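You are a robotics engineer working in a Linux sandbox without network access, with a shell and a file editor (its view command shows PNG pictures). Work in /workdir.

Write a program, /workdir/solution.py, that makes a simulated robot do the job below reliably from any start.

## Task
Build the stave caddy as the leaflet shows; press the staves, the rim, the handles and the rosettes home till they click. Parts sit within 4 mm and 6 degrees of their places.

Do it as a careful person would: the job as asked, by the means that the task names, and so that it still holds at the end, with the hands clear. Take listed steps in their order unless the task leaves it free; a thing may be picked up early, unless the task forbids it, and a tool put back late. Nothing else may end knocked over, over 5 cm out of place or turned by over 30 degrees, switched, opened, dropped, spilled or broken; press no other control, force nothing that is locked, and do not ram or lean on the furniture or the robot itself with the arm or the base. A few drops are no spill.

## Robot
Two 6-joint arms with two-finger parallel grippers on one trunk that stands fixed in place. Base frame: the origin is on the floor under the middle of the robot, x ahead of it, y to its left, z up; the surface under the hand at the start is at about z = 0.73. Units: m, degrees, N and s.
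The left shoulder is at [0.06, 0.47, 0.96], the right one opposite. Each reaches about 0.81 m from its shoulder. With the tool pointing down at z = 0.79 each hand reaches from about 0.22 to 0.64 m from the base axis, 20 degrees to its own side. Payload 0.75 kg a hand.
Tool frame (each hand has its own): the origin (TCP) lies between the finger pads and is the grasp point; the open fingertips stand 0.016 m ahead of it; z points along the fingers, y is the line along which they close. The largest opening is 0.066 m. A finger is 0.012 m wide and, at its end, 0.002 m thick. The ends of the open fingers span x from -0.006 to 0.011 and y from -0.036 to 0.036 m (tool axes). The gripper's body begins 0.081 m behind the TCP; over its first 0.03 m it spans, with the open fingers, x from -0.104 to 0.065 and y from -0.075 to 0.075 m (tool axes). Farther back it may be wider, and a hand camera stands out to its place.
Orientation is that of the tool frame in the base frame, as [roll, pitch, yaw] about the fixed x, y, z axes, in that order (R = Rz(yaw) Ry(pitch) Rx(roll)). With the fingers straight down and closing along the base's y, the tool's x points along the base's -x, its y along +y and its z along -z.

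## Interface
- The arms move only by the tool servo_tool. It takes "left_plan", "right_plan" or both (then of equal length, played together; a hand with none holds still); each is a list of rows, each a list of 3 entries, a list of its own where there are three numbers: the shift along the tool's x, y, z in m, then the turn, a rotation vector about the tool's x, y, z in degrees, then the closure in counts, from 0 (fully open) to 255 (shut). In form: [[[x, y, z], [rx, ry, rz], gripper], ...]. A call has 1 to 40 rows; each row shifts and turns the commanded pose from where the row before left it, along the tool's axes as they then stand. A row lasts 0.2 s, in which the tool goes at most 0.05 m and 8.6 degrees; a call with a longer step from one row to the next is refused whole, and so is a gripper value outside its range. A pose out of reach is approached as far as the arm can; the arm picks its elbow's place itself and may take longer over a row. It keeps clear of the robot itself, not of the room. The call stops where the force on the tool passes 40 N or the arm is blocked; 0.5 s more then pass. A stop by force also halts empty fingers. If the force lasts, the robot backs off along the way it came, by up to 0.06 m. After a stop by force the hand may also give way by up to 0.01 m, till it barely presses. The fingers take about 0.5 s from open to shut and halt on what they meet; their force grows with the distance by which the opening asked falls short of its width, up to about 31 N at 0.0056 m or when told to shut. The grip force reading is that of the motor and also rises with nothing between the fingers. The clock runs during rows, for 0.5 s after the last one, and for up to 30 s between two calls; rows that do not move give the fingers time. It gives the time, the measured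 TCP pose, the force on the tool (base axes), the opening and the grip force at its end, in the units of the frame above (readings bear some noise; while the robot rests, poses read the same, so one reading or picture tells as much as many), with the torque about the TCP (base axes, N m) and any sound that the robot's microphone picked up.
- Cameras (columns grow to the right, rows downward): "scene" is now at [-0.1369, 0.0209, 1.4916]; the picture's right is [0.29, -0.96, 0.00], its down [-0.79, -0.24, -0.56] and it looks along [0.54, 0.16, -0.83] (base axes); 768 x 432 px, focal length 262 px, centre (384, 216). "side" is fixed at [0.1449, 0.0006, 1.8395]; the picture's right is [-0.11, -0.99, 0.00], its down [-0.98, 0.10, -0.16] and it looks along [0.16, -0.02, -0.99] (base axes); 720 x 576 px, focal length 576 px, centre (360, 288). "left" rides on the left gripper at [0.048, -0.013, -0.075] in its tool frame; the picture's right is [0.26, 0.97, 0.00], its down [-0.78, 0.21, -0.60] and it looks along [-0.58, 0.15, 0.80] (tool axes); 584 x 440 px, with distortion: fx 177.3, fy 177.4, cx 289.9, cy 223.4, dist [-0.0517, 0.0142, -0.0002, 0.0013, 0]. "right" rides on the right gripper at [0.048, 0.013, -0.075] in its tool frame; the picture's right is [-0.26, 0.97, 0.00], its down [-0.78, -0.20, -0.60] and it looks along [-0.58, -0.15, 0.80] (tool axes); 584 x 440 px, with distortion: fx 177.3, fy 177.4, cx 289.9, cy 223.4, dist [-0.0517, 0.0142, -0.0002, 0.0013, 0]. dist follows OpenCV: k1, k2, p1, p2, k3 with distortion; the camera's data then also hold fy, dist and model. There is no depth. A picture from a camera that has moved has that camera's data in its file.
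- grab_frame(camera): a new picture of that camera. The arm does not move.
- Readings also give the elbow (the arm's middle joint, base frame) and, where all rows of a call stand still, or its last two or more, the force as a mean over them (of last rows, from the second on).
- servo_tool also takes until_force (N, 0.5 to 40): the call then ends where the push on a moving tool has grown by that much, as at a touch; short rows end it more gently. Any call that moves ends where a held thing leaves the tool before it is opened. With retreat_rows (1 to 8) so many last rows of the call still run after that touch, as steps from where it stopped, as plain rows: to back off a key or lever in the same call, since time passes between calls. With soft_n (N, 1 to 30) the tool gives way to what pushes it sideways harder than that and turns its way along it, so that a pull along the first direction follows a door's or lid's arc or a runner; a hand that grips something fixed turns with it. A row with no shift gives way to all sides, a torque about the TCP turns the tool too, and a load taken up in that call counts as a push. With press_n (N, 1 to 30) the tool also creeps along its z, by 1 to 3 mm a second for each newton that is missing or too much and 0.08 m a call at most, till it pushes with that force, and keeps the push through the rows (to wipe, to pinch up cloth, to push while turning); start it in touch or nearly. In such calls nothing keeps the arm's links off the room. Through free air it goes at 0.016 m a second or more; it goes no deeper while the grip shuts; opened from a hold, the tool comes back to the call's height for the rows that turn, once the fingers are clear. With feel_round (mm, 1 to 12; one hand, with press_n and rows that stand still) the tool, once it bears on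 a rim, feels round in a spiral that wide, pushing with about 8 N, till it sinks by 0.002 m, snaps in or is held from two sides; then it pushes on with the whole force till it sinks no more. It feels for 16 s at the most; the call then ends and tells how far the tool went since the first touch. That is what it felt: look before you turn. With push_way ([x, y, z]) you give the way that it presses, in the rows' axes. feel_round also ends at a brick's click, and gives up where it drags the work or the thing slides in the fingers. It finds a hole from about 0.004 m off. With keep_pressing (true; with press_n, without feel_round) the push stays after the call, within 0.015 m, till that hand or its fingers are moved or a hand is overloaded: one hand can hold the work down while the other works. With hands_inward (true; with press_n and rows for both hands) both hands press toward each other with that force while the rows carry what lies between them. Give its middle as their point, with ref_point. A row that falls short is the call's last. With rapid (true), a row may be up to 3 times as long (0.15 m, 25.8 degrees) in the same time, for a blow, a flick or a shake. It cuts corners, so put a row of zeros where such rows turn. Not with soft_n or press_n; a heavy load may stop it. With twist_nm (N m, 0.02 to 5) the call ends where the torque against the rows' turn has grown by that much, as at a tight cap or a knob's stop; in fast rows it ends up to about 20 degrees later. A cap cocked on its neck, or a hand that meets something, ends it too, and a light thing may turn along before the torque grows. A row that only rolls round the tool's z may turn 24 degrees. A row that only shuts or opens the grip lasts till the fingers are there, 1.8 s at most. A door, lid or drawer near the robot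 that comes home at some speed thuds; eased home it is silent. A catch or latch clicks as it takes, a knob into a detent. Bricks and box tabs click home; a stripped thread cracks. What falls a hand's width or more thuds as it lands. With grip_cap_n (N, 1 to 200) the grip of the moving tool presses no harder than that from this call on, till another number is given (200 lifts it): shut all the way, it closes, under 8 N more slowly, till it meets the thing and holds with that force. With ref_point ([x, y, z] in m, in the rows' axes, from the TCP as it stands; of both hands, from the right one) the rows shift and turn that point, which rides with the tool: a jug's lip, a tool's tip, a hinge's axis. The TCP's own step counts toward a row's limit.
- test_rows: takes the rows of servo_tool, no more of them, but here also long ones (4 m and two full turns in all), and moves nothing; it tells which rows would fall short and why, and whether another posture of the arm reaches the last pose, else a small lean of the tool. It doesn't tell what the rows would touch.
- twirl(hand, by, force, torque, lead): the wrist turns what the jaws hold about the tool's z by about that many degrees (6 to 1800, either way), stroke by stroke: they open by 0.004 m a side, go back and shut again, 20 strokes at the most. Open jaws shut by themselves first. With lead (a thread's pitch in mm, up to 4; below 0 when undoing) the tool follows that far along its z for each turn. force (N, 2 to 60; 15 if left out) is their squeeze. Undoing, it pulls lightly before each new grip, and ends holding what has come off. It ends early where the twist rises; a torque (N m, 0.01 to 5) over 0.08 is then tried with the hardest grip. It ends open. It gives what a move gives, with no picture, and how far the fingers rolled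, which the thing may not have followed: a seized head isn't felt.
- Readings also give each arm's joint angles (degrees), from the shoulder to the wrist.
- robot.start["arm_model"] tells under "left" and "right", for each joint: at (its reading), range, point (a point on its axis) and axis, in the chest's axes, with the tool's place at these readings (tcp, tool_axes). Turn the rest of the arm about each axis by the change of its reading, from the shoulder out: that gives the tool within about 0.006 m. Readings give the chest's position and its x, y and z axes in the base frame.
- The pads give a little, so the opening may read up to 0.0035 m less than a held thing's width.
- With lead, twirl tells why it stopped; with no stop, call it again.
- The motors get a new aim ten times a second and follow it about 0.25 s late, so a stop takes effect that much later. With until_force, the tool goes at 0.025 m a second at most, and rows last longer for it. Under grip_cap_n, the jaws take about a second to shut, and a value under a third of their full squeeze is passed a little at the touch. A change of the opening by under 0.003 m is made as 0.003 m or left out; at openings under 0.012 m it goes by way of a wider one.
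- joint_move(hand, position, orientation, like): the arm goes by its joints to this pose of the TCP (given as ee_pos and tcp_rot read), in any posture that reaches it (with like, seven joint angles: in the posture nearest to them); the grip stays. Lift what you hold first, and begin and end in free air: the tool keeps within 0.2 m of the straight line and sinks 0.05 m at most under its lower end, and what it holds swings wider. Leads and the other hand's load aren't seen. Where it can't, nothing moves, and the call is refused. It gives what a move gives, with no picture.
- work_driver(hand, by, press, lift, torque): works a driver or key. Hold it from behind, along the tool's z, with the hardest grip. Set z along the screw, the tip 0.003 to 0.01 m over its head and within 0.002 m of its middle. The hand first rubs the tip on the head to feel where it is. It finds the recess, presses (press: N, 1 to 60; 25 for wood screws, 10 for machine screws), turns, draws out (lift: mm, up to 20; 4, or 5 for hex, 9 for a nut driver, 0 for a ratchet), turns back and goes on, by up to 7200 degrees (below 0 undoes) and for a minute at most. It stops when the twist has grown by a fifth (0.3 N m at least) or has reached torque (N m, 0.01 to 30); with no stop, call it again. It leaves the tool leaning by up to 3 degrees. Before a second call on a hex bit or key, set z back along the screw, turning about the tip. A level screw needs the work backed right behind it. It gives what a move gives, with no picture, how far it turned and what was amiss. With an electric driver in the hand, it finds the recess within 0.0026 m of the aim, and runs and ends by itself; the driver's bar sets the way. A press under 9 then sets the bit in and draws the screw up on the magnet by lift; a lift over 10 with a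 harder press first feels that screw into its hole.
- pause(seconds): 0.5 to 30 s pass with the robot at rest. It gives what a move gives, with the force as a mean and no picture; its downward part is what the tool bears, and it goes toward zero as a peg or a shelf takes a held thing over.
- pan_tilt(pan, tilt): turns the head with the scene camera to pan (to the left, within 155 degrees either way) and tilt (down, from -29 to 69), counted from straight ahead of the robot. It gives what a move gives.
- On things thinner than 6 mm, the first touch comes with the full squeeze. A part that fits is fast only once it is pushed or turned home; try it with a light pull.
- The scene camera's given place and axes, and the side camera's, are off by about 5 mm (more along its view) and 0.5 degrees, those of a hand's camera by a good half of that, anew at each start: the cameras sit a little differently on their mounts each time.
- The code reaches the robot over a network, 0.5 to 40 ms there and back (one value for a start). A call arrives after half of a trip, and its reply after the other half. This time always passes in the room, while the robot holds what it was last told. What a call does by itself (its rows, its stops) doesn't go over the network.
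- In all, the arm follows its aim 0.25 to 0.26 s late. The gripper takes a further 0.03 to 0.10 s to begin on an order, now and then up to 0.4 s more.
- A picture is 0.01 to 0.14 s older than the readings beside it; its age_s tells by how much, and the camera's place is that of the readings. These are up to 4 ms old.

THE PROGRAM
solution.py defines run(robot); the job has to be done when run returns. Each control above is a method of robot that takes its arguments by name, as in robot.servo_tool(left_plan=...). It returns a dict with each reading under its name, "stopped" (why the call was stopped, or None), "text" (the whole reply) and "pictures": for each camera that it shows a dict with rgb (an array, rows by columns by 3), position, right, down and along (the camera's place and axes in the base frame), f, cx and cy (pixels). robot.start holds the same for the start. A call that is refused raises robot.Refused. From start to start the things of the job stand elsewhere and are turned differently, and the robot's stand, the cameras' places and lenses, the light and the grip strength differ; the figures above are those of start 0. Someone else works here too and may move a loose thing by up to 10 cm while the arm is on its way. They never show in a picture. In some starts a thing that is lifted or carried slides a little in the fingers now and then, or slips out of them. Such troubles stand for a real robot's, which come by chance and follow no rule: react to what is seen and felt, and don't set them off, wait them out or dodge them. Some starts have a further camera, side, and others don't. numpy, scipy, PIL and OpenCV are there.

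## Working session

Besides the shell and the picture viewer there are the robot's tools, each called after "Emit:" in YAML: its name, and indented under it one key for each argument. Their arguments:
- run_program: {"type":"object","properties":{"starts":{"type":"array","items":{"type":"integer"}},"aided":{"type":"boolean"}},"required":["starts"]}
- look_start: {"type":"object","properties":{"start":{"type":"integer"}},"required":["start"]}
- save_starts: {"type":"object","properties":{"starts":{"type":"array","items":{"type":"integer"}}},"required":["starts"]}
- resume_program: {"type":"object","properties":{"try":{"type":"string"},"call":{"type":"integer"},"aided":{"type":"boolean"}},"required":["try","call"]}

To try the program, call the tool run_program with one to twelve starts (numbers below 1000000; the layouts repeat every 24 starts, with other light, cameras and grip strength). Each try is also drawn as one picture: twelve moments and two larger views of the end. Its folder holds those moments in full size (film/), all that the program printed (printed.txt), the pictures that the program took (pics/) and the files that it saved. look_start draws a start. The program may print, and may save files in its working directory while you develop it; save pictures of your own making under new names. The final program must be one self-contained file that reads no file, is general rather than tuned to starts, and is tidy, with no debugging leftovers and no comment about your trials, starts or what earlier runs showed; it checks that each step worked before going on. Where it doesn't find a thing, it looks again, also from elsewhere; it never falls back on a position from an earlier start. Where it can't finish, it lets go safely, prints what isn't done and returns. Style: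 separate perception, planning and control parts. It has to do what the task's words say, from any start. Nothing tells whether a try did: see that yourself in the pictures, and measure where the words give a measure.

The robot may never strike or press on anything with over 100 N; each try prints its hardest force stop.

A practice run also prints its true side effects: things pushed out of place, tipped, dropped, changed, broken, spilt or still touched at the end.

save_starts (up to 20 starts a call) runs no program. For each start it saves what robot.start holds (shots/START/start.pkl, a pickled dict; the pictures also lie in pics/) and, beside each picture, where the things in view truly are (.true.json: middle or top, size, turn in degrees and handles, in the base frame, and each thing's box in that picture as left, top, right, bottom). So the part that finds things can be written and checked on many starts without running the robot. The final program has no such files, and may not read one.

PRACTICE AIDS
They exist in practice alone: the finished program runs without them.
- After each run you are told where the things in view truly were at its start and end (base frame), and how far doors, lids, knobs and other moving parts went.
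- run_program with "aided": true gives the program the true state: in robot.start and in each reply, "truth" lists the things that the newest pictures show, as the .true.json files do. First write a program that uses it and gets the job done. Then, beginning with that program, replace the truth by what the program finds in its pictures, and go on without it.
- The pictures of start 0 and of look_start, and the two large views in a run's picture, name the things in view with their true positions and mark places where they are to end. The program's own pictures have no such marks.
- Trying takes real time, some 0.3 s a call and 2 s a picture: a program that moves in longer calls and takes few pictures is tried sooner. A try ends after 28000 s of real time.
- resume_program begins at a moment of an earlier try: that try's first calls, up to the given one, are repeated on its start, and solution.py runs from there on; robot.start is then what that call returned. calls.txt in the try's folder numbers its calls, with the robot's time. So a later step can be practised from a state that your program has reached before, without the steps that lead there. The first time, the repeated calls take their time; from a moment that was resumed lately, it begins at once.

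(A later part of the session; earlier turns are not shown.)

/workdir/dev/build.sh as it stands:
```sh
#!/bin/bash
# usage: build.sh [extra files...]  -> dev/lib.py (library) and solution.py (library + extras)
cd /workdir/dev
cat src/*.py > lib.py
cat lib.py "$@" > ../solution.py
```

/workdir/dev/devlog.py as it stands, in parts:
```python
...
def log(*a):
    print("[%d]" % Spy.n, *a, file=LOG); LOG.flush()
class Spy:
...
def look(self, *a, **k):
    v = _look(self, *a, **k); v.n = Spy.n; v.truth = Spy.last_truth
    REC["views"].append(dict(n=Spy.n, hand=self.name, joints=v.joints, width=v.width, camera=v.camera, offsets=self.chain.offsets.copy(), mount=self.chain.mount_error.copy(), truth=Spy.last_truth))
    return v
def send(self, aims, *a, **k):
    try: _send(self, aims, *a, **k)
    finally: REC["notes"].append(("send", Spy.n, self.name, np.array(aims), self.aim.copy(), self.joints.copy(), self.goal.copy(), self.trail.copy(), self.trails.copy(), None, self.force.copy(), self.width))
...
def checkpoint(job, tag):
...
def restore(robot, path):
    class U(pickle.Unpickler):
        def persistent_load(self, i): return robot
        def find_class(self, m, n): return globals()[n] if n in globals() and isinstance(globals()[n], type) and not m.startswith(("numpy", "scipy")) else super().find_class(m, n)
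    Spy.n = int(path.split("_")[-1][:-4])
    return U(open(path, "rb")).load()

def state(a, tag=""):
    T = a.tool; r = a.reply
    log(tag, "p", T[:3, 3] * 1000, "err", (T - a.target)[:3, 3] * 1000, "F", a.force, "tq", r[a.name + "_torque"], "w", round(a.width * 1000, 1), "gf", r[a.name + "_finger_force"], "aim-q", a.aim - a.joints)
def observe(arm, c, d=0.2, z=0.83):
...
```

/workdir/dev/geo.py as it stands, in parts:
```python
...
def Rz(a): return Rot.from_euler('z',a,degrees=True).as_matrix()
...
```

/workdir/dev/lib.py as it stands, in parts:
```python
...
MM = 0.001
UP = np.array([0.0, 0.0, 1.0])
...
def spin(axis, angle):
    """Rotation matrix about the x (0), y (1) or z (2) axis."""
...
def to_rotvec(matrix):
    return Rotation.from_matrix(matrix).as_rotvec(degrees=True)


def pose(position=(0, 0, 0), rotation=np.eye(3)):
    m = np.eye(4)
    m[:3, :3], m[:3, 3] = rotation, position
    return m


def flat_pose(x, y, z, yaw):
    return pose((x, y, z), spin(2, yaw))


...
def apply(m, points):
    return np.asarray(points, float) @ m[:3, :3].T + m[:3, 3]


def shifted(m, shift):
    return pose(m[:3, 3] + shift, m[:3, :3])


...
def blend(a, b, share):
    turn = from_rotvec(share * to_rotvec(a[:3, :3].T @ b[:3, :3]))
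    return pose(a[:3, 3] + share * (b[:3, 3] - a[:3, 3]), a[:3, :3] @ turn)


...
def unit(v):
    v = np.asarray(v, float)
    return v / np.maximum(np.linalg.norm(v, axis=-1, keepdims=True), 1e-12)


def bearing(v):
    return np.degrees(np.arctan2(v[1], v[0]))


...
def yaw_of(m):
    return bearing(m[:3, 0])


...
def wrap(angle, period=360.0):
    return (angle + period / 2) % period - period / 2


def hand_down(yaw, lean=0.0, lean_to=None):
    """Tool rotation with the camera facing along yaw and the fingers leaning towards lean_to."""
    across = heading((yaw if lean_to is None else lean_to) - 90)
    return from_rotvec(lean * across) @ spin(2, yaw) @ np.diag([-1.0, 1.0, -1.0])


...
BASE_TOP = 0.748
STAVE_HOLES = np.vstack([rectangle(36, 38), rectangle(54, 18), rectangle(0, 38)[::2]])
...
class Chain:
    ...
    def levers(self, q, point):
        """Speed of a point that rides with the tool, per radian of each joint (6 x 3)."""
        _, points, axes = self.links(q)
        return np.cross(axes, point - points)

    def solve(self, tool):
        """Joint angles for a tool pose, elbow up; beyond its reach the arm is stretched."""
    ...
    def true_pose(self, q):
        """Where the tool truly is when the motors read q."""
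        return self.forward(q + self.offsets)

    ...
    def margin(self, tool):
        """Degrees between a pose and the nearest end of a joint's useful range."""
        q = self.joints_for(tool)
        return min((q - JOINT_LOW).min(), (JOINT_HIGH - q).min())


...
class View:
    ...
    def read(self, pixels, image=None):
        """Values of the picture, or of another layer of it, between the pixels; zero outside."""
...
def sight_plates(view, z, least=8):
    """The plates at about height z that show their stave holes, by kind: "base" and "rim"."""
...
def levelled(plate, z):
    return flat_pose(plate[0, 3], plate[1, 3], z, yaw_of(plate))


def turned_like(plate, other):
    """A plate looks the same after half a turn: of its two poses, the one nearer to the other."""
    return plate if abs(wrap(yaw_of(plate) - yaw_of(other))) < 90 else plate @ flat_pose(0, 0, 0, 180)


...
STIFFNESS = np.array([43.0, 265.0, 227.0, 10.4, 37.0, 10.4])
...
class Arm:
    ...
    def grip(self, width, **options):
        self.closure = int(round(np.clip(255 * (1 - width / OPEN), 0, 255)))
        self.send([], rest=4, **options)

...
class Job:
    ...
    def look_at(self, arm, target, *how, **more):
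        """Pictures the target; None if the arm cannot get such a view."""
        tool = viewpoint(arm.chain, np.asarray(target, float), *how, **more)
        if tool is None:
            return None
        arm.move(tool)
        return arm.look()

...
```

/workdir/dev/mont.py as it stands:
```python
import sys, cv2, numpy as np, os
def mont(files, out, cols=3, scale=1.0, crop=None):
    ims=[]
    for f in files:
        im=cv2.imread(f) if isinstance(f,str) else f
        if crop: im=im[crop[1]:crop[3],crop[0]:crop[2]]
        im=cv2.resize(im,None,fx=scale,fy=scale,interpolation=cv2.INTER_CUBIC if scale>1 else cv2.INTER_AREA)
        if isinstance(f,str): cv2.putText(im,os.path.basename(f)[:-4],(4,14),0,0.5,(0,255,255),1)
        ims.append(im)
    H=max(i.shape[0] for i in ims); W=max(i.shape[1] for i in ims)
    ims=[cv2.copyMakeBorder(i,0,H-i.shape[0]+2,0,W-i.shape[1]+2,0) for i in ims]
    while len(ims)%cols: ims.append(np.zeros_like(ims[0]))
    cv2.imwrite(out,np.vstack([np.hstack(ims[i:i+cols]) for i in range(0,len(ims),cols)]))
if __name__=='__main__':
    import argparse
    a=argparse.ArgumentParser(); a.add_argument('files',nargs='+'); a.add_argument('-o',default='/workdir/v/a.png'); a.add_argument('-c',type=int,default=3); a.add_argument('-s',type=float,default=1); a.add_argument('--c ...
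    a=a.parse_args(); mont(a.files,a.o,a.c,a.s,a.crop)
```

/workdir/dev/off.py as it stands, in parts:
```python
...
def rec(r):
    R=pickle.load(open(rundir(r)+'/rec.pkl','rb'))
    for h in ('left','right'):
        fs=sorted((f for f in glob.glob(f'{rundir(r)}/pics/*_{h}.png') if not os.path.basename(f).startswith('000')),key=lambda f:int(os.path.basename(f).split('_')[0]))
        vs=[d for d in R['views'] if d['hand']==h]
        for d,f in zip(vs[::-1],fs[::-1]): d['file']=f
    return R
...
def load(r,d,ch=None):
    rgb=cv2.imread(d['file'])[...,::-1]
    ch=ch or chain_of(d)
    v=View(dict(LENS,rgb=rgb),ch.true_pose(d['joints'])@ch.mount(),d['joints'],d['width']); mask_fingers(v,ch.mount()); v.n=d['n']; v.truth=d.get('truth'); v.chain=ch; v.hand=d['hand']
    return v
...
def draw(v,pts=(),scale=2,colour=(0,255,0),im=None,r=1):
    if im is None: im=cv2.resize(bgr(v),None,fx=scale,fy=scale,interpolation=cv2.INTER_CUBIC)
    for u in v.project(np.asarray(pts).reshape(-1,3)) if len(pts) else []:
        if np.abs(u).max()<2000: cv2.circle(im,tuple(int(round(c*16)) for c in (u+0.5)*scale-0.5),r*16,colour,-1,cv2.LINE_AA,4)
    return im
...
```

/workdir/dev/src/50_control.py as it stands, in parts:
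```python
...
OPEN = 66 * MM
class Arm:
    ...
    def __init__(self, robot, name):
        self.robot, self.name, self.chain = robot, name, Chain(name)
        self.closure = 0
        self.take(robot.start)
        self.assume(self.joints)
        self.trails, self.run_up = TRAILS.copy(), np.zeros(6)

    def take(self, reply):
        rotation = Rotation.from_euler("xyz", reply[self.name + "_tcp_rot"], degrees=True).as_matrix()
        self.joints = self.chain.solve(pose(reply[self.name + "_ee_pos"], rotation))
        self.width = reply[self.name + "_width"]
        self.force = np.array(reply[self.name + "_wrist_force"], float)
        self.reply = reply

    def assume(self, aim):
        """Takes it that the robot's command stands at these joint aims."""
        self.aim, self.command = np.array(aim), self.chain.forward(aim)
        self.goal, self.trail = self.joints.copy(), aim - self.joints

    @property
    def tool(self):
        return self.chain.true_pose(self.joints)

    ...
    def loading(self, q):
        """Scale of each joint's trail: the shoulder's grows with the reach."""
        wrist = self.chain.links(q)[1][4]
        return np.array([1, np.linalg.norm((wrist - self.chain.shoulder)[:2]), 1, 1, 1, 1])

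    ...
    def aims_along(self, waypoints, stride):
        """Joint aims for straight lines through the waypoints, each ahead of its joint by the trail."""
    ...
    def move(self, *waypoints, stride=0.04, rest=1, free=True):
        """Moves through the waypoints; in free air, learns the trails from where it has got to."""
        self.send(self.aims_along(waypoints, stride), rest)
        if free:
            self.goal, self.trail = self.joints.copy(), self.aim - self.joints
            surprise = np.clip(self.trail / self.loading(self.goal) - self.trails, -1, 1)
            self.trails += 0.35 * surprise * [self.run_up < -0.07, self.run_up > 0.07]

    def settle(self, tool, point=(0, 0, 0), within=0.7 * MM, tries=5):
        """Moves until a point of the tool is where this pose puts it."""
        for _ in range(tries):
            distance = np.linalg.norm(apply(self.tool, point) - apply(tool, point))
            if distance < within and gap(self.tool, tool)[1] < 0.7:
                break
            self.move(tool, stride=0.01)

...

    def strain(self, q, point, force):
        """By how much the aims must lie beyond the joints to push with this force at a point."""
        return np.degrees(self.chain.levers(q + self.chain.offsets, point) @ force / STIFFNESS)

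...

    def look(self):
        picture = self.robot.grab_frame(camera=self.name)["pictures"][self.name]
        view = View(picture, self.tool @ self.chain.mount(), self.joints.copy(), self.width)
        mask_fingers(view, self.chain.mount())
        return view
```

View /workdir/v/a.png

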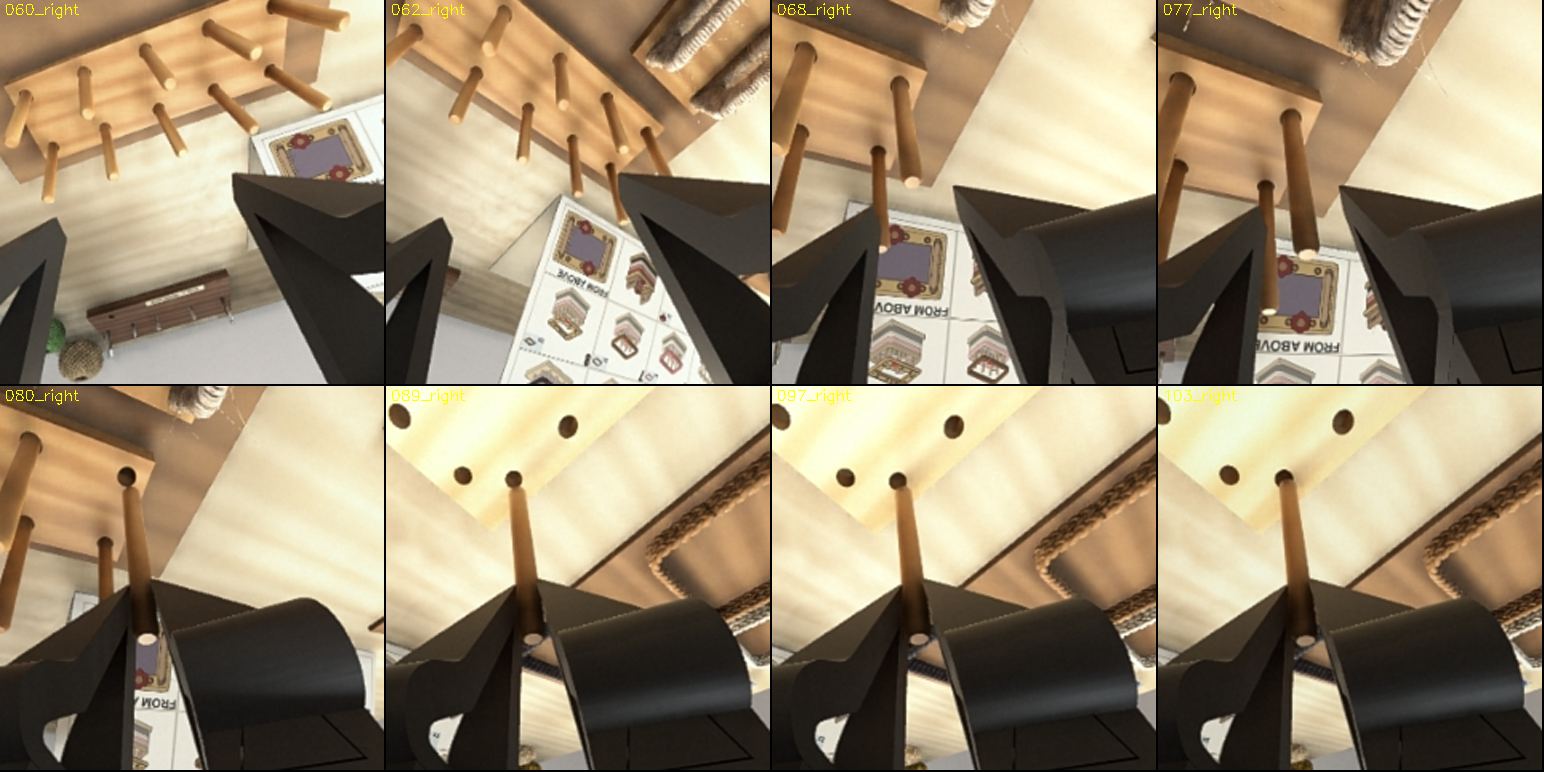

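```bash
cd /workdir/dev; cat > t3.py <<'EOF'
from off import *
import sys
run='013_start0'; R=rec(run); D=R['views'][-6:]; V=[load(run,d) for d in D]
foot=np.array([32.35,-0.02,86.97])*MM; ax=unit(foot)
def circ(c,n,r,k=16):
    a=unit(np.cross(n,[0,1,0])); b=np.cross(n,a); t=np.arange(k)*2*np.pi/k
    return c+r*(np.cos(t)[:,None]*a+np.sin(t)[:,None]*b)
B=flat_pose(.34523,.02414,.748,-3.39)
ims=[]
for v in V[1:]:
    T=v.chain.true_pose(v.joints)
    P=apply(T,np.r_[circ(foot,ax,.0045),circ(foot-ax*.096,ax,.0045)])
    im=draw(v,P,5,r=1); im=draw(v,np.concatenate([circ(h,UP,.00465) for h in apply(B,STAVE_HOLES)]),5,(0,0,255),im)
    ims.append(im[5*90:5*240,5*245:5*310])
mont(ims,'/workdir/v/a.png',5)
ch=V[0].chain
for lean in (0,10,20,30):
  for p in ([.3,0,.83],[.38,.05,.83]):
    p=np.array(p); o=bearing(p-ch.shoulder); T=pose(p,hand_down(o,lean)); q=ch.solve(T); J=ch.levers(q,p).T; C=J@np.diag(1/STIFFNESS)@J.T; Rz=spin(2,o)
    print(lean,p,q,(Rz.T@C@Rz*1000)[[0,1,2,0],[0,1,2,2]])
EOF
python3 t3.py
```

```text
0 [0.3  0.   0.83] [62.95 42.95 68.4   0.   68.65 -0.  ] [1.56 9.8  1.39 0.64]
0 [0.38 0.05 0.83] [58.39 71.87 11.97  0.   96.16  0.  ] [ 1.25 12.46  1.82  0.57]
10 [0.3  0.   0.83] [62.95 36.6  80.92  0.   52.48 -0.  ] [1.6  8.88 1.48 0.89]
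10 [0.38 0.05 0.83] [58.39 55.37 45.12  0.   69.51  0.  ] [ 1.38 12.03  1.92  0.85]
20 [0.3  0.   0.83] [62.95 31.87 91.64  0.   36.49 -0.  ] [1.56 7.83 1.62 1.1 ]
20 [0.38 0.05 0.83] [58.39 47.08 62.98  0.   49.94 -0.  ] [ 1.39 10.91  2.07  1.09]
30 [0.3  0.   0.83] [ 62.95  28.76 100.87   0.    20.37  -0.  ] [1.45 6.94 1.8  1.26]
30 [0.38 0.05 0.83] [58.39 42.03 75.76  0.   32.21 -0.  ] [1.3  9.76 2.26 1.27]
```

View /workdir/v/a.png

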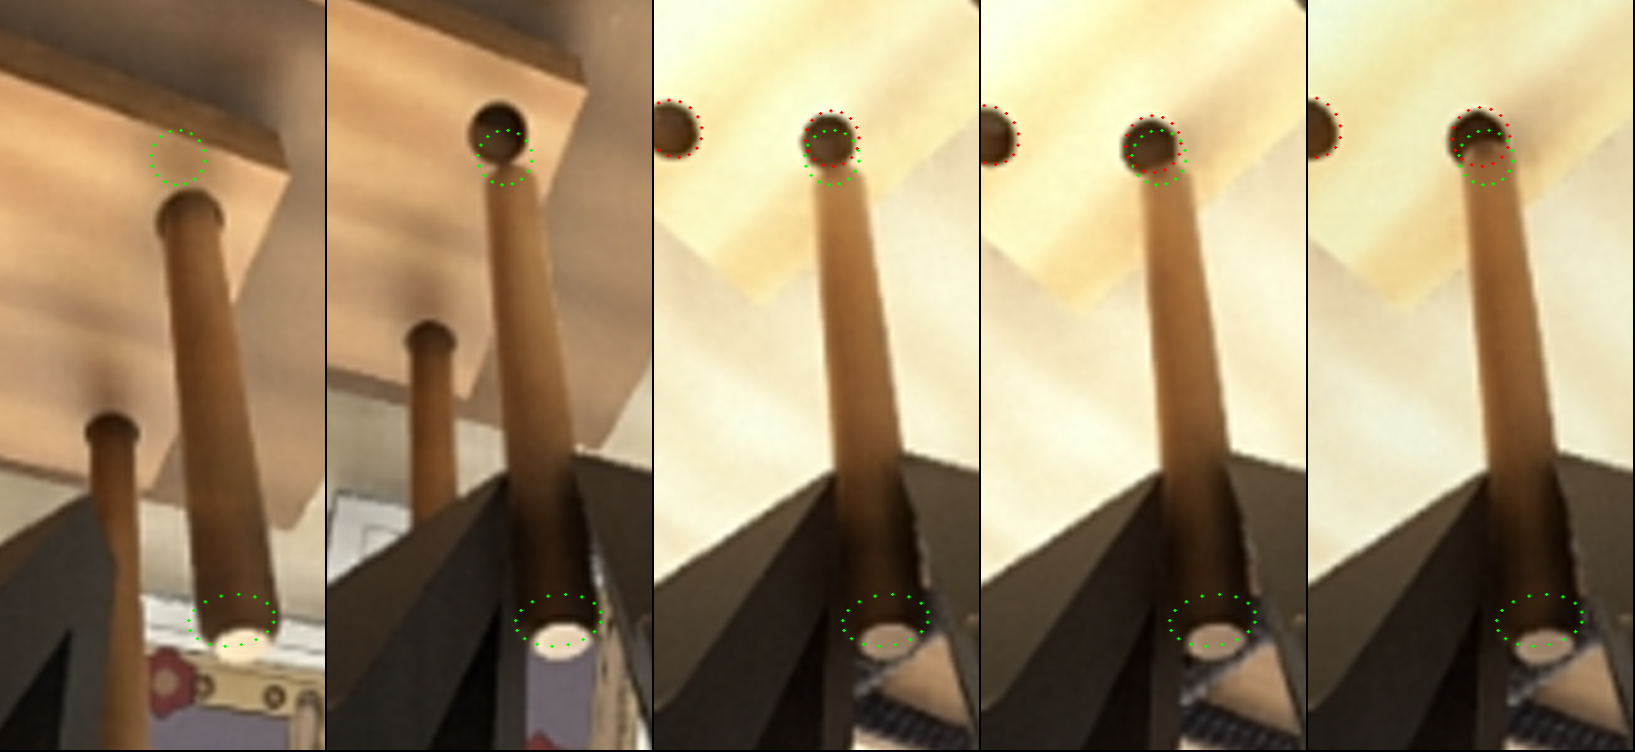

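```bash
cd /workdir/dev; python3 - <<'EOF'
import re
s=open('src/50_control.py').read()
a=s.index("    def strain(self"); b=s.index("    def look(self)")
s=s[:a]+'''    def bear(self, tool, point, newtons, stride=0.008):
        """Takes a point of the tool to a place, at whatever height it bears, and pushes it down there.

        The aims are strained beyond the joints so that the push is straight; what the point then
        misses sideways is made up for in the next push.
        """
        place = apply(tool, point)
        aims = np.array(self.aims_along([shifted(tool, UP * (apply(self.tool, point) - place))], stride))
        aims = np.vstack([aims, aims[-1]])
        levers = self.chain.levers(self.goal + self.chain.offsets, place)
        strain = np.degrees(levers @ (self.side_push - newtons * UP) / STIFFNESS)
        strains, self.strain = np.linspace(self.strain, strain, len(aims) + 1)[1:], strain
        self.send(aims + strains)
        miss = (place - apply(self.tool, point)) * [1, 1, 0]
        self.side_push += 0.6 * np.linalg.solve(levers.T / STIFFNESS @ levers, miss) * [1, 1, 0]
        self.side_push = np.clip(self.side_push, -6, 6)

    def relax(self):
        """Stops pushing and stays where it is."""
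        aim = self.joints + self.trails.mean(0) * self.loading(self.joints)
        self.send(np.linspace(self.aim, aim, 3)[1:])
        self.assume(aim)

'''+s[b:]
s=s.replace('''        self.goal, self.trail = self.joints.copy(), aim - self.joints

    @property
    def tool''','''        self.goal, self.trail = self.joints.copy(), aim - self.joints
        self.strain, self.side_push = np.zeros(6), np.zeros(3)

    @property
    def tool''')
s=s.replace('''        self.reply = reply

''','''        self.reply = reply
        self.clicks += sum(line.count(sound) for line in reply["text"].splitlines() if line.startswith("heard")
                           for sound in ("snap", "click"))

''')
s=s.replace("        self.closure = 0\n","        self.closure, self.clicks = 0, 0\n")
open('src/50_control.py','w').write(s)
s=open('devlog.py').read()
s=s.replace('''    return U(open(path, "rb")).load()''','''    job = U(open(path, "rb")).load()
    fresh = Job(robot)
    for o, f in ((job, fresh), (job.left, fresh.left), (job.right, fresh.right)):
        for k, v in f.__dict__.items(): o.__dict__.setdefault(k, v)
    return job''')
s=s.replace('''"F", a.force, "tq", r[a.name + "_torque"], "w", round(a.width * 1000, 1), "gf", r[a.name + "_finger_force"], "aim-q", a.aim - a.joints)''','''"F", a.force, "w", round(a.width * 1000, 1), "side", a.side_push[:2])''')
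open('devlog.py','w').write(s)
EOF
python3 - <<'EOF'
import pickle
R=pickle.load(open('/workdir/runs/013_start0/rec.pkl','rb'))
c=[c for c in R['calls'] if c[0]==85][0]; print(c[3]['text']); print(c[3].keys())
EOF
cat > e7.py <<'EOF'

@guarded
def run(robot):
        job = restore(robot, "/workdir/runs/011_start0/ck_44.pkl")
        a = job.right
        for goal in (flat_pose(0.42, 0.0, BASE_TOP, 50), flat_pose(0.31, -0.03, BASE_TOP, -10)):
            B = job.places["base"]; c = B[:3, 3]; goal = turned_like(goal, B)
            best = None
            for i, j in itertools.permutations(range(10), 2):
                d = STAVE_HOLES[j] - STAVE_HOLES[i]; w = np.linalg.norm(d)
                if not 0.05 < w < 0.062: continue
                R = hand_down(bearing(d) - 90, 30); corner = np.array([5, 0, 16.6]) * MM
                G = pose((STAVE_HOLES[i] + STAVE_HOLES[j]) / 2 - R @ corner, R)
                m = min(a.chain.margin(blend(B, goal, s) @ G) for s in (0, 0.5, 1))
                off = max(abs(wrap(bearing((P @ G)[:3, 2]) - bearing((P @ G)[:3, 3] - a.chain.shoulder))) for P in (B, goal))
                if best is None or min(m, 12) - off / 10 > best[0]: best = (min(m, 12) - off / 10, G, w, m, off)
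            _, G, w, m, off = best; log("pair", w, m, off)
            a.closure = int(255 * (1 - (w - 0.003) / OPEN))
            T = B @ G
            a.move(shifted(T, 0.1 * UP), shifted(T, 0.006 * UP)); a.settle(shifted(T, 0.006 * UP), corner); state(a, "hover")
            a.move(shifted(T, -0.003 * UP), stride=0.004, free=False); state(a, "in"); a.look()
            a.bear(T, corner, 5); state(a, "bear"); log("corner", (apply(a.tool, corner) - apply(T, corner)) * 1000)
            for s in list(np.arange(1, 7) / 6) + [1, 1]:
                T = blend(B, goal, s) @ G
                a.bear(T, corner, 5); state(a, "drag"); log("corner", (apply(a.tool, corner) - apply(T, corner)) * 1000, "rot", to_rotvec(a.tool[:3, :3] @ T[:3, :3].T))
            a.look(); a.relax(); state(a, "relaxed")
            a.move(shifted(a.tool, 0.05 * UP), free=False); a.closure = 0
            v = job.look_at(a, goal[:3, 3], 0.22); s = sight_plates(v, BASE_TOP)["base"]; job.places["base"] = levelled(s.plate, BASE_TOP)
            log("base", s.plate[:3, 3] * 1000, yaw_of(s.plate))
        checkpoint(job, "moved")
EOF
./build.sh devlog.py e7.py
```

```text
time_s: 133.7
left_ee_pos: [0.3398, 0.3546, 1.0012]
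left_tcp_rot: [177.4, 3.5, 158.3]
left_wrist_force: [0.0, -0.9, -1.4]
left_torque: [0.0, -0.02, -0.01]
left_width: 0.066
left_finger_force: 0.0
left_joint angles: [24.3, -11.6, 0.0, 114.2, -2.9, 74.1, 3.3]
left_elbow: [0.058, 0.471, 1.2661]
right_ee_pos: [0.3818, 0.0535, 0.8186]
right_tcp_rot: [-174.3, 17.5, -114.3]
right_wrist_force: [0.1, -0.7, 17.6]
right_torque: [0.06, -0.07, -0.04]
right_width: 0.0076
right_finger_force: 30.5
right_joint angles: [59.7, 50.4, 0.0, 58.5, -4.8, 53.3, -2.9]
right_elbow: [0.1959, -0.238, 1.1049]
right joints allow a turn about the tool's z of: [170.0, -170.0]
chest position: [-0.0, -0.0, 0.9602]
chest axes: [[1.0, 0.0, 0.0002], [0.0, 1.0, 0.0], [-0.0002, 0.0, 1.0]]
head pan, tilt: [16.6, 55.9]
heard: snap
dict_keys(['stopped', 'text', 'time_s', 'left_ee_pos', 'left_tcp_rot', 'left_wrist_force', 'left_torque', 'left_width', 'left_finger_force', 'left_joint angles', 'left_elbow', 'right_ee_pos', 'right_tcp_rot', 'right_wrist_force', 'right_torque', 'right_width', 'right_finger_force', 'right_joint angles', 'right_elbow', "right joints allow a turn about the tool's z of", 'chest position', 'chest axes', 'head pan, tilt', 'heard'])
```

```bash
cd /workdir/dev; python3 - <<'EOF'
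import pickle
R=pickle.load(open('/workdir/runs/013_start0/rec.pkl','rb'))
c=[c for c in R['calls'] if c[0]==85][0]; print(repr(c[3]['heard']))
s=open('src/50_control.py').read()
a=s.index("        self.clicks +="); b=s.index("    def assume")
s=s[:a]+'''        self.clicks += sum(str(reply.get("heard")).count(sound) for sound in ("snap", "click"))

'''+s[b:]
open('src/50_control.py','w').write(s)
EOF
./build.sh devlog.py e7.py
```

```text
'snap'
```

Emit:
resume_program:
  try: "011_start0"
  call: 44

```text
start 0: the program ran to its end; ended at 139 s after 44 calls; force stops 0; side effects: none; picture: runs/014_start0/film.png
truly, at the start (base frame, m): drilled caddy base middle [0.343, 0.019, 0.739], turned -5.0 degrees; lining pad middle [0.28, -0.36, 0.745], turned -90.0 degrees; plaited band middle [0.466, 0.233, 0.747], turned -86.0 degrees; plaited band middle [0.296, 0.382, 0.747], turned -86.0 degrees; plaited band middle [0.456, 0.393, 0.747], turned -86.0 degrees; plaited band middle [0.307, 0.223, 0.747], turned -86.0 degrees; wooden stave middle [0.475, -0.175, 0.786], turned -90.0 degrees; wooden stave middle [0.475, -0.225, 0.786], turned -90.0 degrees; wooden stave middle [0.475, -0.275, 0.786], turned -90.0 degrees; wooden stave middle [0.475, -0.325, 0.786], turned -90.0 degrees; wooden stave middle [0.475, -0.375, 0.786], turned -90.0 degrees; wooden stave middle [0.52, -0.175, 0.786], turned -90.0 degrees; wooden stave middle [0.52, -0.225, 0.786], turned -90.0 degrees; wooden stave middle [0.52, -0.275, 0.786], turned -90.0 degrees; wooden stave middle [0.52, -0.325, 0.786], turned -90.0 degrees; wooden stave middle [0.52, -0.375, 0.786], turned -90.0 degrees
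truly, at the end (base frame, m): drilled caddy base middle [0.306, -0.031, 0.739], turned -12.0 degrees; lining pad middle [0.28, -0.36, 0.745], turned -90.0 degrees; plaited band middle [0.466, 0.233, 0.747], turned -86.0 degrees; plaited band middle [0.296, 0.382, 0.747], turned -86.0 degrees; plaited band middle [0.456, 0.393, 0.747], turned -86.0 degrees; plaited band middle [0.307, 0.223, 0.747], turned -86.0 degrees; wooden stave middle [0.475, -0.175, 0.786], turned -90.0 degrees; wooden stave middle [0.475, -0.225, 0.786], turned -90.0 degrees; wooden stave middle [0.475, -0.275, 0.786], turned -90.0 degrees; wooden stave middle [0.475, -0.325, 0.786], turned -90.0 degrees; wooden stave middle [0.475, -0.375, 0.786], turned -90.0 degrees; wooden stave middle [0.52, -0.175, 0.786], turned -90.0 degrees; wooden stave middle [0.52, -0.225, 0.786], turned -90.0 degrees; wooden stave middle [0.52, -0.275, 0.786], turned -90.0 degrees; wooden stave middle [0.52, -0.325, 0.786], turned -90.0 degrees; wooden stave middle [0.52, -0.375, 0.786], turned -90.0 degrees
```

```bash
cd /workdir/dev; cut -c1-170 ../runs/014_start0/log.txt; python3 mont.py $(ls ../runs/014_start0/pics/*_right.png | grep -v /000 | tail -6) -c 3 -s 1.2 --crop 130 20 500 330
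```

```text
[44] pair 0.05882176467941097 12.661593388940055 42.41573718969727
[50] hover p [385.99  31.12 769.95] err [0. 0. 0.] F [-0.5 -1.  -1.7] w 56.0 side [0. 0.]
[51] in p [388.92  31.01 763.83] err [2.03 0.53 1.96] F [-3.  -5.1  5.1] w 56.0 side [0. 0.]
[53] bear p [388.31  30.38 764.4 ] err [ 1.42 -0.1   0.56] F [3.7 4.1 0.9] w 55.9 side [-0.33 -0.38]
[53] corner [ 1.1   0.12 -0.53]
[54] drag p [391.37  33.44 764.73] err [-6.5   0.62  0.38] F [-1.3  1.4  7.1] w 56.1 side [1.56 1.62]
[54] corner [-6.93  0.64 -0.23] rot [ 0.3   1.55 -1.2 ]
[55] drag p [408.73  33.5  767.44] err [ 0.84 -1.36  2.79] F [0.6 2.4 0.7] w 56.0 side [1.78 2.05]
[55] corner [ 0.72 -1.22  2.56] rot [ 0.63  0.51 -0.71]
[56] drag p [419.54  33.54 768.27] err [ 2.55 -2.91  0.83] F [-0.6 -1.5  0.2] w 56.0 side [2.06 2.79]
[56] corner [ 2.46 -2.85  3.39] rot [ 0.31  0.43 -0.76]
[57] drag p [423.84  39.88 767.52] err [-1.44  2.43 -0.74] F [-2.7 -1.7  3.3] w 56.0 side [1.55 1.82]
[57] corner [-1.51  2.53  2.65] rot [ 0.35  0.28 -0.23]
[58] drag p [427.42  41.96 767.83] err [-5.4   4.22  0.3 ] F [-3.6 -3.   6.2] w 56.3 side [1.7  1.37]
[58] corner [-5.42  4.28  2.96] rot [0.19 0.01 0.27]
[59] drag p [433.7   42.63 768.05] err [-6.07  5.41  0.21] F [-4.7 -2.1  7.8] w 56.4 side [1.6  0.46]
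[59] corner [-6.03  5.44  3.19] rot [ 0.06 -0.28  0.67]
[60] drag p [436.04  40.96 768.27] err [-3.73  3.74  0.2 ] F [-3.2  0.7  5.9] w 56.4 side [ 1.38 -0.34]
[60] corner [-3.7   3.72  3.39] rot [-0.12 -0.23  0.69]
[61] drag p [438.14  39.26 768.51] err [-1.62  2.03  0.24] F [-3.   0.1  6.8] w 56.4 side [ 1.13 -0.9 ]
[61] corner [-1.51  1.91  3.62] rot [-0.51 -0.6   0.97]
[63] relaxed p [438.27  38.89 768.28] err [0. 0. 0.] F [ 0.   0.8 -0.3] w 56.0 side [0. 0.]
[66] base [350.08  21.61 748.73] 2.3436550238887293
[66] pair 0.05882176467941097 15.184887180868301 48.69000379135514
[72] hover p [391.3   32.13 771.03] err [0. 0. 0.] F [ 1.   3.9 -1.5] w 56.0 side [0. 0.]
[73] in p [392.52  32.81 763.49] err [1.61 0.74 1.61] F [-1.3 -3.7  3.4] w 56.1 side [0. 0.]
[75] bear p [389.9   32.25 763.82] err [-1.01  0.18  0.32] F [ 2.1 -0.1  1.2] w 56.0 side [0.29 0.29]
[75] corner [-1.25  0.22 -1.11]
[76] drag p [384.88  23.28 764.71] err [0.3  1.28 0.94] F [3.5 4.6 1. ] w 55.8 side [-0.16 -0.42]
[76] corner [ 0.09  1.4  -0.2 ] rot [ 0.48  0.71 -0.28]
[77] drag p [376.96  12.29 765.15] err [-1.23  0.38  0.47] F [4.5 5.4 1.6] w 56.1 side [ 0.07 -0.27]
[77] corner [-1.44  0.58  0.24] rot [ 0.86  0.77 -0.76]
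[78] drag p [370.91   2.72 765.07] err [-0.84  0.91 -0.04] F [3.2 5.3 1. ] w 56.1 side [ 0.08 -0.43]
[78] corner [-1.09  1.03  0.15] rot [ 0.61  0.88 -0.82]
[79] drag p [364.3   -7.63 765.06] err [-0.97  0.65  0.03] F [2.3 3.6 2.1] w 56.1 side [ 0.17 -0.47]
[79] corner [-1.19  0.85  0.15] rot [ 0.86  0.82 -0.88]
[80] drag p [357.77 -17.89 764.87] err [-0.95  0.5  -0.15] F [3.2 5.6 1.6] w 56.1 side [ 0.31 -0.45]
[80] corner [-1.13  0.64 -0.04] rot [ 0.69  0.64 -0.96]
[81] drag p [351.81 -27.73 764.57] err [-0.31  0.78 -0.27] F [2.8 4.9 2.2] w 56.0 side [ 0.24 -0.66]
[81] corner [-0.53  0.85 -0.36] rot [ 0.46  0.75 -0.92]
[82] drag p [351.42 -28.47 764.75] err [-0.7   0.04  0.23] F [3.1 2.5 3.2] w 55.9 side [ 0.44 -0.49]
[82] corner [-0.89  0.13 -0.17] rot [ 0.55  0.67 -1.08]
[83] drag p [351.3  -28.64 764.76] err [-0.82 -0.13  0.05] F [3.  4.7 2.5] w 55.9 side [ 0.73 -0.21]
[83] corner [-1.03 -0.05 -0.16] rot [ 0.53  0.77 -1.08]
[85] relaxed p [351.21 -28.23 764.67] err [0. 0. 0.] F [ 0.4  0.7 -1.6] w 55.9 side [0. 0.]
[88] base [307.76 -26.36 748.09] 168.27013061028927
[88] checkpoint moved
```

View /workdir/v/a.png

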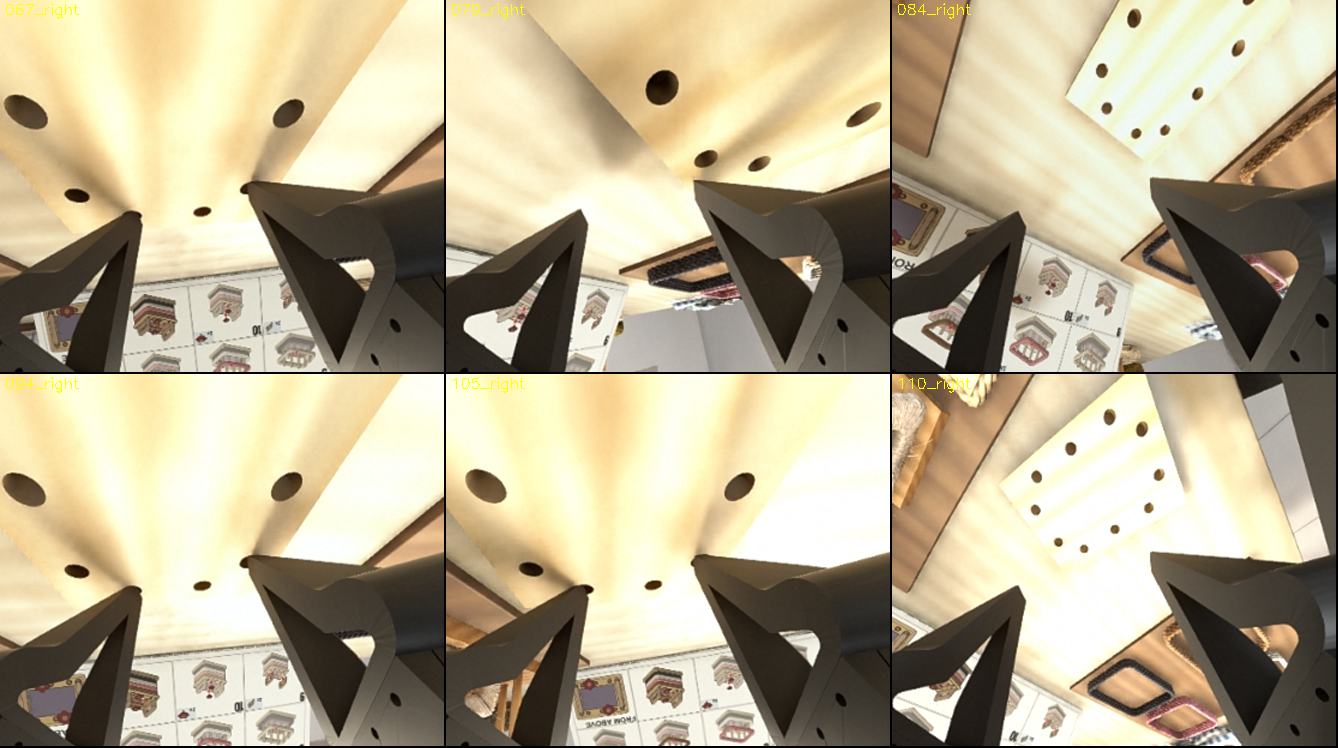

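```bash
cd /workdir/dev; python3 - <<'EOF'
s=open('e7.py').read()
s=s.replace("for goal in (flat_pose(0.42, 0.0, BASE_TOP, 50), flat_pose(0.31, -0.03, BASE_TOP, -10)):","for goal, lean, sq in ((flat_pose(0.38, 0.0, BASE_TOP, 60), 30, 0.017), (flat_pose(0.36, 0.0, BASE_TOP, -10), 30, 0.012), (flat_pose(0.33, 0.0, BASE_TOP, 60), 22, 0.017)):")
s=s.replace("bearing(d) - 90, 30)","bearing(d) - 90, lean)")
s=s.replace('''state(a, "in"); a.look()
''','''state(a, "in")
''')
s=s.replace('''            for s in list''','''            a.grip(w - sq); state(a, "squeezed %.1f" % a.reply["right_finger_force"]); a.look()
            for s in list''')
s=s.replace('''a.bear(T, corner, 5); state(a, "drag"); log("corner",''','''a.bear(T, corner, 3); log("w", round(a.width * 1000, 1), a.side_push[:2], "corner",''')
s=s.replace("[1, 1]:","[1]:")
s=s.replace('''a.look(); a.relax(); state(a, "relaxed")''','''a.look(); a.relax(); a.grip(w - 0.003)''')
open('e7.py','w').write(s)
EOF
./build.sh devlog.py e7.py
```

```text
(no output)
```

Emit:
resume_program:
  try: "011_start0"
  call: 44

```text
start 0: the program ran to its end; ended at 126 s after 32 calls; force stops 0; side effects: none; picture: runs/015_start0/film.png
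truly, at the start (base frame, m): drilled caddy base middle [0.343, 0.019, 0.739], turned -5.0 degrees; lining pad middle [0.28, -0.36, 0.745], turned -90.0 degrees; plaited band middle [0.466, 0.233, 0.747], turned -86.0 degrees; plaited band middle [0.296, 0.382, 0.747], turned -86.0 degrees; plaited band middle [0.456, 0.393, 0.747], turned -86.0 degrees; plaited band middle [0.307, 0.223, 0.747], turned -86.0 degrees; wooden stave middle [0.475, -0.175, 0.786], turned -90.0 degrees; wooden stave middle [0.475, -0.225, 0.786], turned -90.0 degrees; wooden stave middle [0.475, -0.275, 0.786], turned -90.0 degrees; wooden stave middle [0.475, -0.325, 0.786], turned -90.0 degrees; wooden stave middle [0.475, -0.375, 0.786], turned -90.0 degrees; wooden stave middle [0.52, -0.175, 0.786], turned -90.0 degrees; wooden stave middle [0.52, -0.225, 0.786], turned -90.0 degrees; wooden stave middle [0.52, -0.275, 0.786], turned -90.0 degrees; wooden stave middle [0.52, -0.325, 0.786], turned -90.0 degrees; wooden stave middle [0.52, -0.375, 0.786], turned -90.0 degrees
truly, at the end (base frame, m): drilled caddy base middle [0.341, 0.017, 0.739], turned 0.0 degrees; lining pad middle [0.28, -0.36, 0.745], turned -90.0 degrees; plaited band middle [0.466, 0.233, 0.747], turned -86.0 degrees; plaited band middle [0.296, 0.382, 0.747], turned -86.0 degrees; plaited band middle [0.456, 0.393, 0.747], turned -86.0 degrees; plaited band middle [0.307, 0.223, 0.747], turned -86.0 degrees; wooden stave middle [0.475, -0.175, 0.786], turned -90.0 degrees; wooden stave middle [0.475, -0.225, 0.786], turned -90.0 degrees; wooden stave middle [0.475, -0.275, 0.786], turned -90.0 degrees; wooden stave middle [0.475, -0.325, 0.786], turned -90.0 degrees; wooden stave middle [0.475,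 -0.375, 0.786], turned -90.0 degrees; wooden stave middle [0.52, -0.175, 0.786], turned -90.0 degrees; wooden stave middle [0.52, -0.225, 0.786], turned -90.0 degrees; wooden stave middle [0.52, -0.275, 0.786], turned -90.0 degrees; wooden stave middle [0.52, -0.325, 0.786], turned -90.0 degrees; wooden stave middle [0.52, -0.375, 0.786], turned -90.0 degrees
~~^^^^^^^^^^^^^^^^^^^^^
  File "solution.py", line 729, in send
    raise Trouble("the %s arm was stopped: %s" % (self.name, self.reply["stopped"]))
<run_path>.Trouble: the right arm was stopped: stopped in row 1 (right hand): the held thing left the tool; the commanded pose is now the measured one
```

```bash
cd /workdir/dev; cut -c1-150 ../runs/015_start0/log.txt
```

```text
[44] pair 0.05882176467941097 14.447582448993124 42.41573718969727
[50] hover p [386.19  31.44 770.36] err [0. 0. 0.] F [-0.5 -1.1 -1.6] w 56.0 side [0. 0.]
[51] in p [388.5   30.77 763.88] err [1.6  0.29 2.  ] F [-1.  -1.5  5.8] w 56.0 side [0. 0.]
[52] bear p [387.74  29.42 764.18] err [ 0.85 -1.06  0.29] F [2.9 3.  2.8] w 55.8 side [0.09 0.23]
[52] corner [ 0.58 -0.86 -0.74]
[53] squeezed 0.5 p [388.06  28.37 767.18] err [ 1.17 -2.11  3.29] F [1.7 1.5 3.7] w 42.0 side [0.09 0.23]
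[55] w 41.9 [0.61 1.21] corner [ 1.24 -2.67  3.13] rot [ 0.25  0.93 -1.13]
[56] w 41.8 [1.01 1.5 ] corner [-2.58  1.14  2.97] rot [ 0.36  0.36 -0.38]
[57] w 41.8 [0.95 1.35] corner [-0.42  0.5   3.44] rot [ 0.14  0.18 -0.41]
[58] w 41.8 [0.79 1.29] corner [ 1.41 -0.76  2.89] rot [ 0.09  0.02 -0.36]
[59] w 41.8 [0.6  1.03] corner [0.59 0.03 2.83] rot [ 0.09  0.   -0.44]
[60] w 41.7 [0.17 0.37] corner [0.76 0.62 2.94] rot [ 0.36 -0.34 -0.1 ]
[61] w 41.7 [0.02 0.15] corner [0.41 0.11 2.9 ] rot [-0.1  -0.19  0.2 ]
[67] base [344.5   25.   748.19] 179.68357735085738
[67] pair 0.05758472019555187 13.77616813501535 10.224722022012372
[73] hover p [370.96  50.86 772.64] err [0. 0. 0.] F [-0.8 -0.9  0.9] w 54.8 side [0. 0.]
[74] in p [369.7   50.12 763.86] err [-0.56  0.99  1.98] F [-0.9 -0.4  4.2] w 54.6 side [0. 0.]
[75] bear p [368.68  48.7  763.83] err [-1.57 -0.43 -0.04] F [1.9 4.1 1.3] w 54.7 side [0.67 1.02]
[75] corner [-1.65 -0.51 -1.07]
[76]    >> stopped in row 1 (right hand): the held thing left the tool; the commanded pose is now the measured one
[76] Traceback (most recent call last):
  File "solution.py", line 954, in run
    try: f(robot)
         ~^^^^^^^
  File "solution.py", line 981, in run
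    a.grip(w - sq); state(a, "squeezed %.1f" % a.reply["right_finger_force"]); a.look()
    ~~~~~~^^^^^^^^
  File "solution.py", line 767, in grip
    self.send([], rest=4, **options)
    ~~~~~~~~~^^^^^^^^^^^^^^^^^^^^^^^
  File "solution.py", line 914, in send
    try: _send(self, aims, *a, **k)
         ~~~~~^^^^^^^^^^^^^^^^^^^^^
  File "solution.py", line 729, in send
    raise Trouble("the %s arm was stopped: %s" % (self.name, self.reply["stopped"]))
<run_path>.Trouble: the right arm was stopped: stopped in row 1 (right hand): the held thing left the tool; the commanded pose is now the measured one
```

```bash
cd /workdir/dev; python3 - <<'EOF'
s=open('e7.py').read()
a=s.index("for goal, lean, sq in"); b=s.index("\n",a)
s=s[:a]+"for goal, lean, N in ((flat_pose(0.35, 0.0, BASE_TOP, 60), 40, 6), (flat_pose(0.35, 0.0, BASE_TOP, -10), 40, 10), (flat_pose(0.42, 0.02, BASE_TOP, 40), 40, 8), (flat_pose(0.31, -0.02, BASE_TOP, -10), 35, 8)):"+s[b:]
s=s.replace('''            a.grip(w - sq); state(a, "squeezed %.1f" % a.reply["right_finger_force"]); a.look()
''','')
s=s.replace("a.bear(T, corner, 3)","a.bear(T, corner, N)").replace("a.bear(T, corner, 5)","a.bear(T, corner, N)").replace("np.array([5, 0, 16.6])","np.array([6, 0, 16.6])").replace("a.look(); a.relax(); a.grip(w - 0.003)","a.relax()").replace('log("w", round(a.width * 1000, 1), a.side_push[:2],','log(a.force, a.side_push[:2],').replace("w - 0.003","w - 0.002")
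open('e7.py','w').write(s)
EOF
./build.sh devlog.py e7.py
```

```text
(no output)
```

Emit:
resume_program:
  try: "011_start0"
  call: 44

```text
start 0: the program ran to its end; ended at 204 s after 76 calls; force stops 0; side effects: none; picture: runs/016_start0/film.png
truly, at the start (base frame, m): drilled caddy base middle [0.343, 0.019, 0.739], turned -5.0 degrees; lining pad middle [0.28, -0.36, 0.745], turned -90.0 degrees; plaited band middle [0.466, 0.233, 0.747], turned -86.0 degrees; plaited band middle [0.296, 0.382, 0.747], turned -86.0 degrees; plaited band middle [0.456, 0.393, 0.747], turned -86.0 degrees; plaited band middle [0.307, 0.223, 0.747], turned -86.0 degrees; wooden stave middle [0.475, -0.175, 0.786], turned -90.0 degrees; wooden stave middle [0.475, -0.225, 0.786], turned -90.0 degrees; wooden stave middle [0.475, -0.275, 0.786], turned -90.0 degrees; wooden stave middle [0.475, -0.325, 0.786], turned -90.0 degrees; wooden stave middle [0.475, -0.375, 0.786], turned -90.0 degrees; wooden stave middle [0.52, -0.175, 0.786], turned -90.0 degrees; wooden stave middle [0.52, -0.225, 0.786], turned -90.0 degrees; wooden stave middle [0.52, -0.275, 0.786], turned -90.0 degrees; wooden stave middle [0.52, -0.325, 0.786], turned -90.0 degrees; wooden stave middle [0.52, -0.375, 0.786], turned -90.0 degrees
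truly, at the end (base frame, m): drilled caddy base middle [0.304, -0.024, 0.739], turned -9.0 degrees; lining pad middle [0.28, -0.36, 0.745], turned -90.0 degrees; plaited band middle [0.466, 0.233, 0.747], turned -86.0 degrees; plaited band middle [0.296, 0.382, 0.747], turned -86.0 degrees; plaited band middle [0.456, 0.393, 0.747], turned -86.0 degrees; plaited band middle [0.307, 0.223, 0.747], turned -86.0 degrees; wooden stave middle [0.475, -0.175, 0.786], turned -90.0 degrees; wooden stave middle [0.475, -0.225, 0.786], turned -90.0 degrees; wooden stave middle [0.475, -0.275, 0.786], turned -90.0 degrees; wooden stave middle [0.475, -0.325, 0.786], turned -90.0 degrees; wooden stave middle [0.475, -0.375, 0.786], turned -90.0 degrees; wooden stave middle [0.52, -0.175, 0.786], turned -90.0 degrees; wooden stave middle [0.52, -0.225, 0.786], turned -90.0 degrees; wooden stave middle [0.52, -0.275, 0.786], turned -90.0 degrees; wooden stave middle [0.52, -0.325, 0.786], turned -90.0 degrees; wooden stave middle [0.52, -0.375, 0.786], turned -90.0 degrees
```

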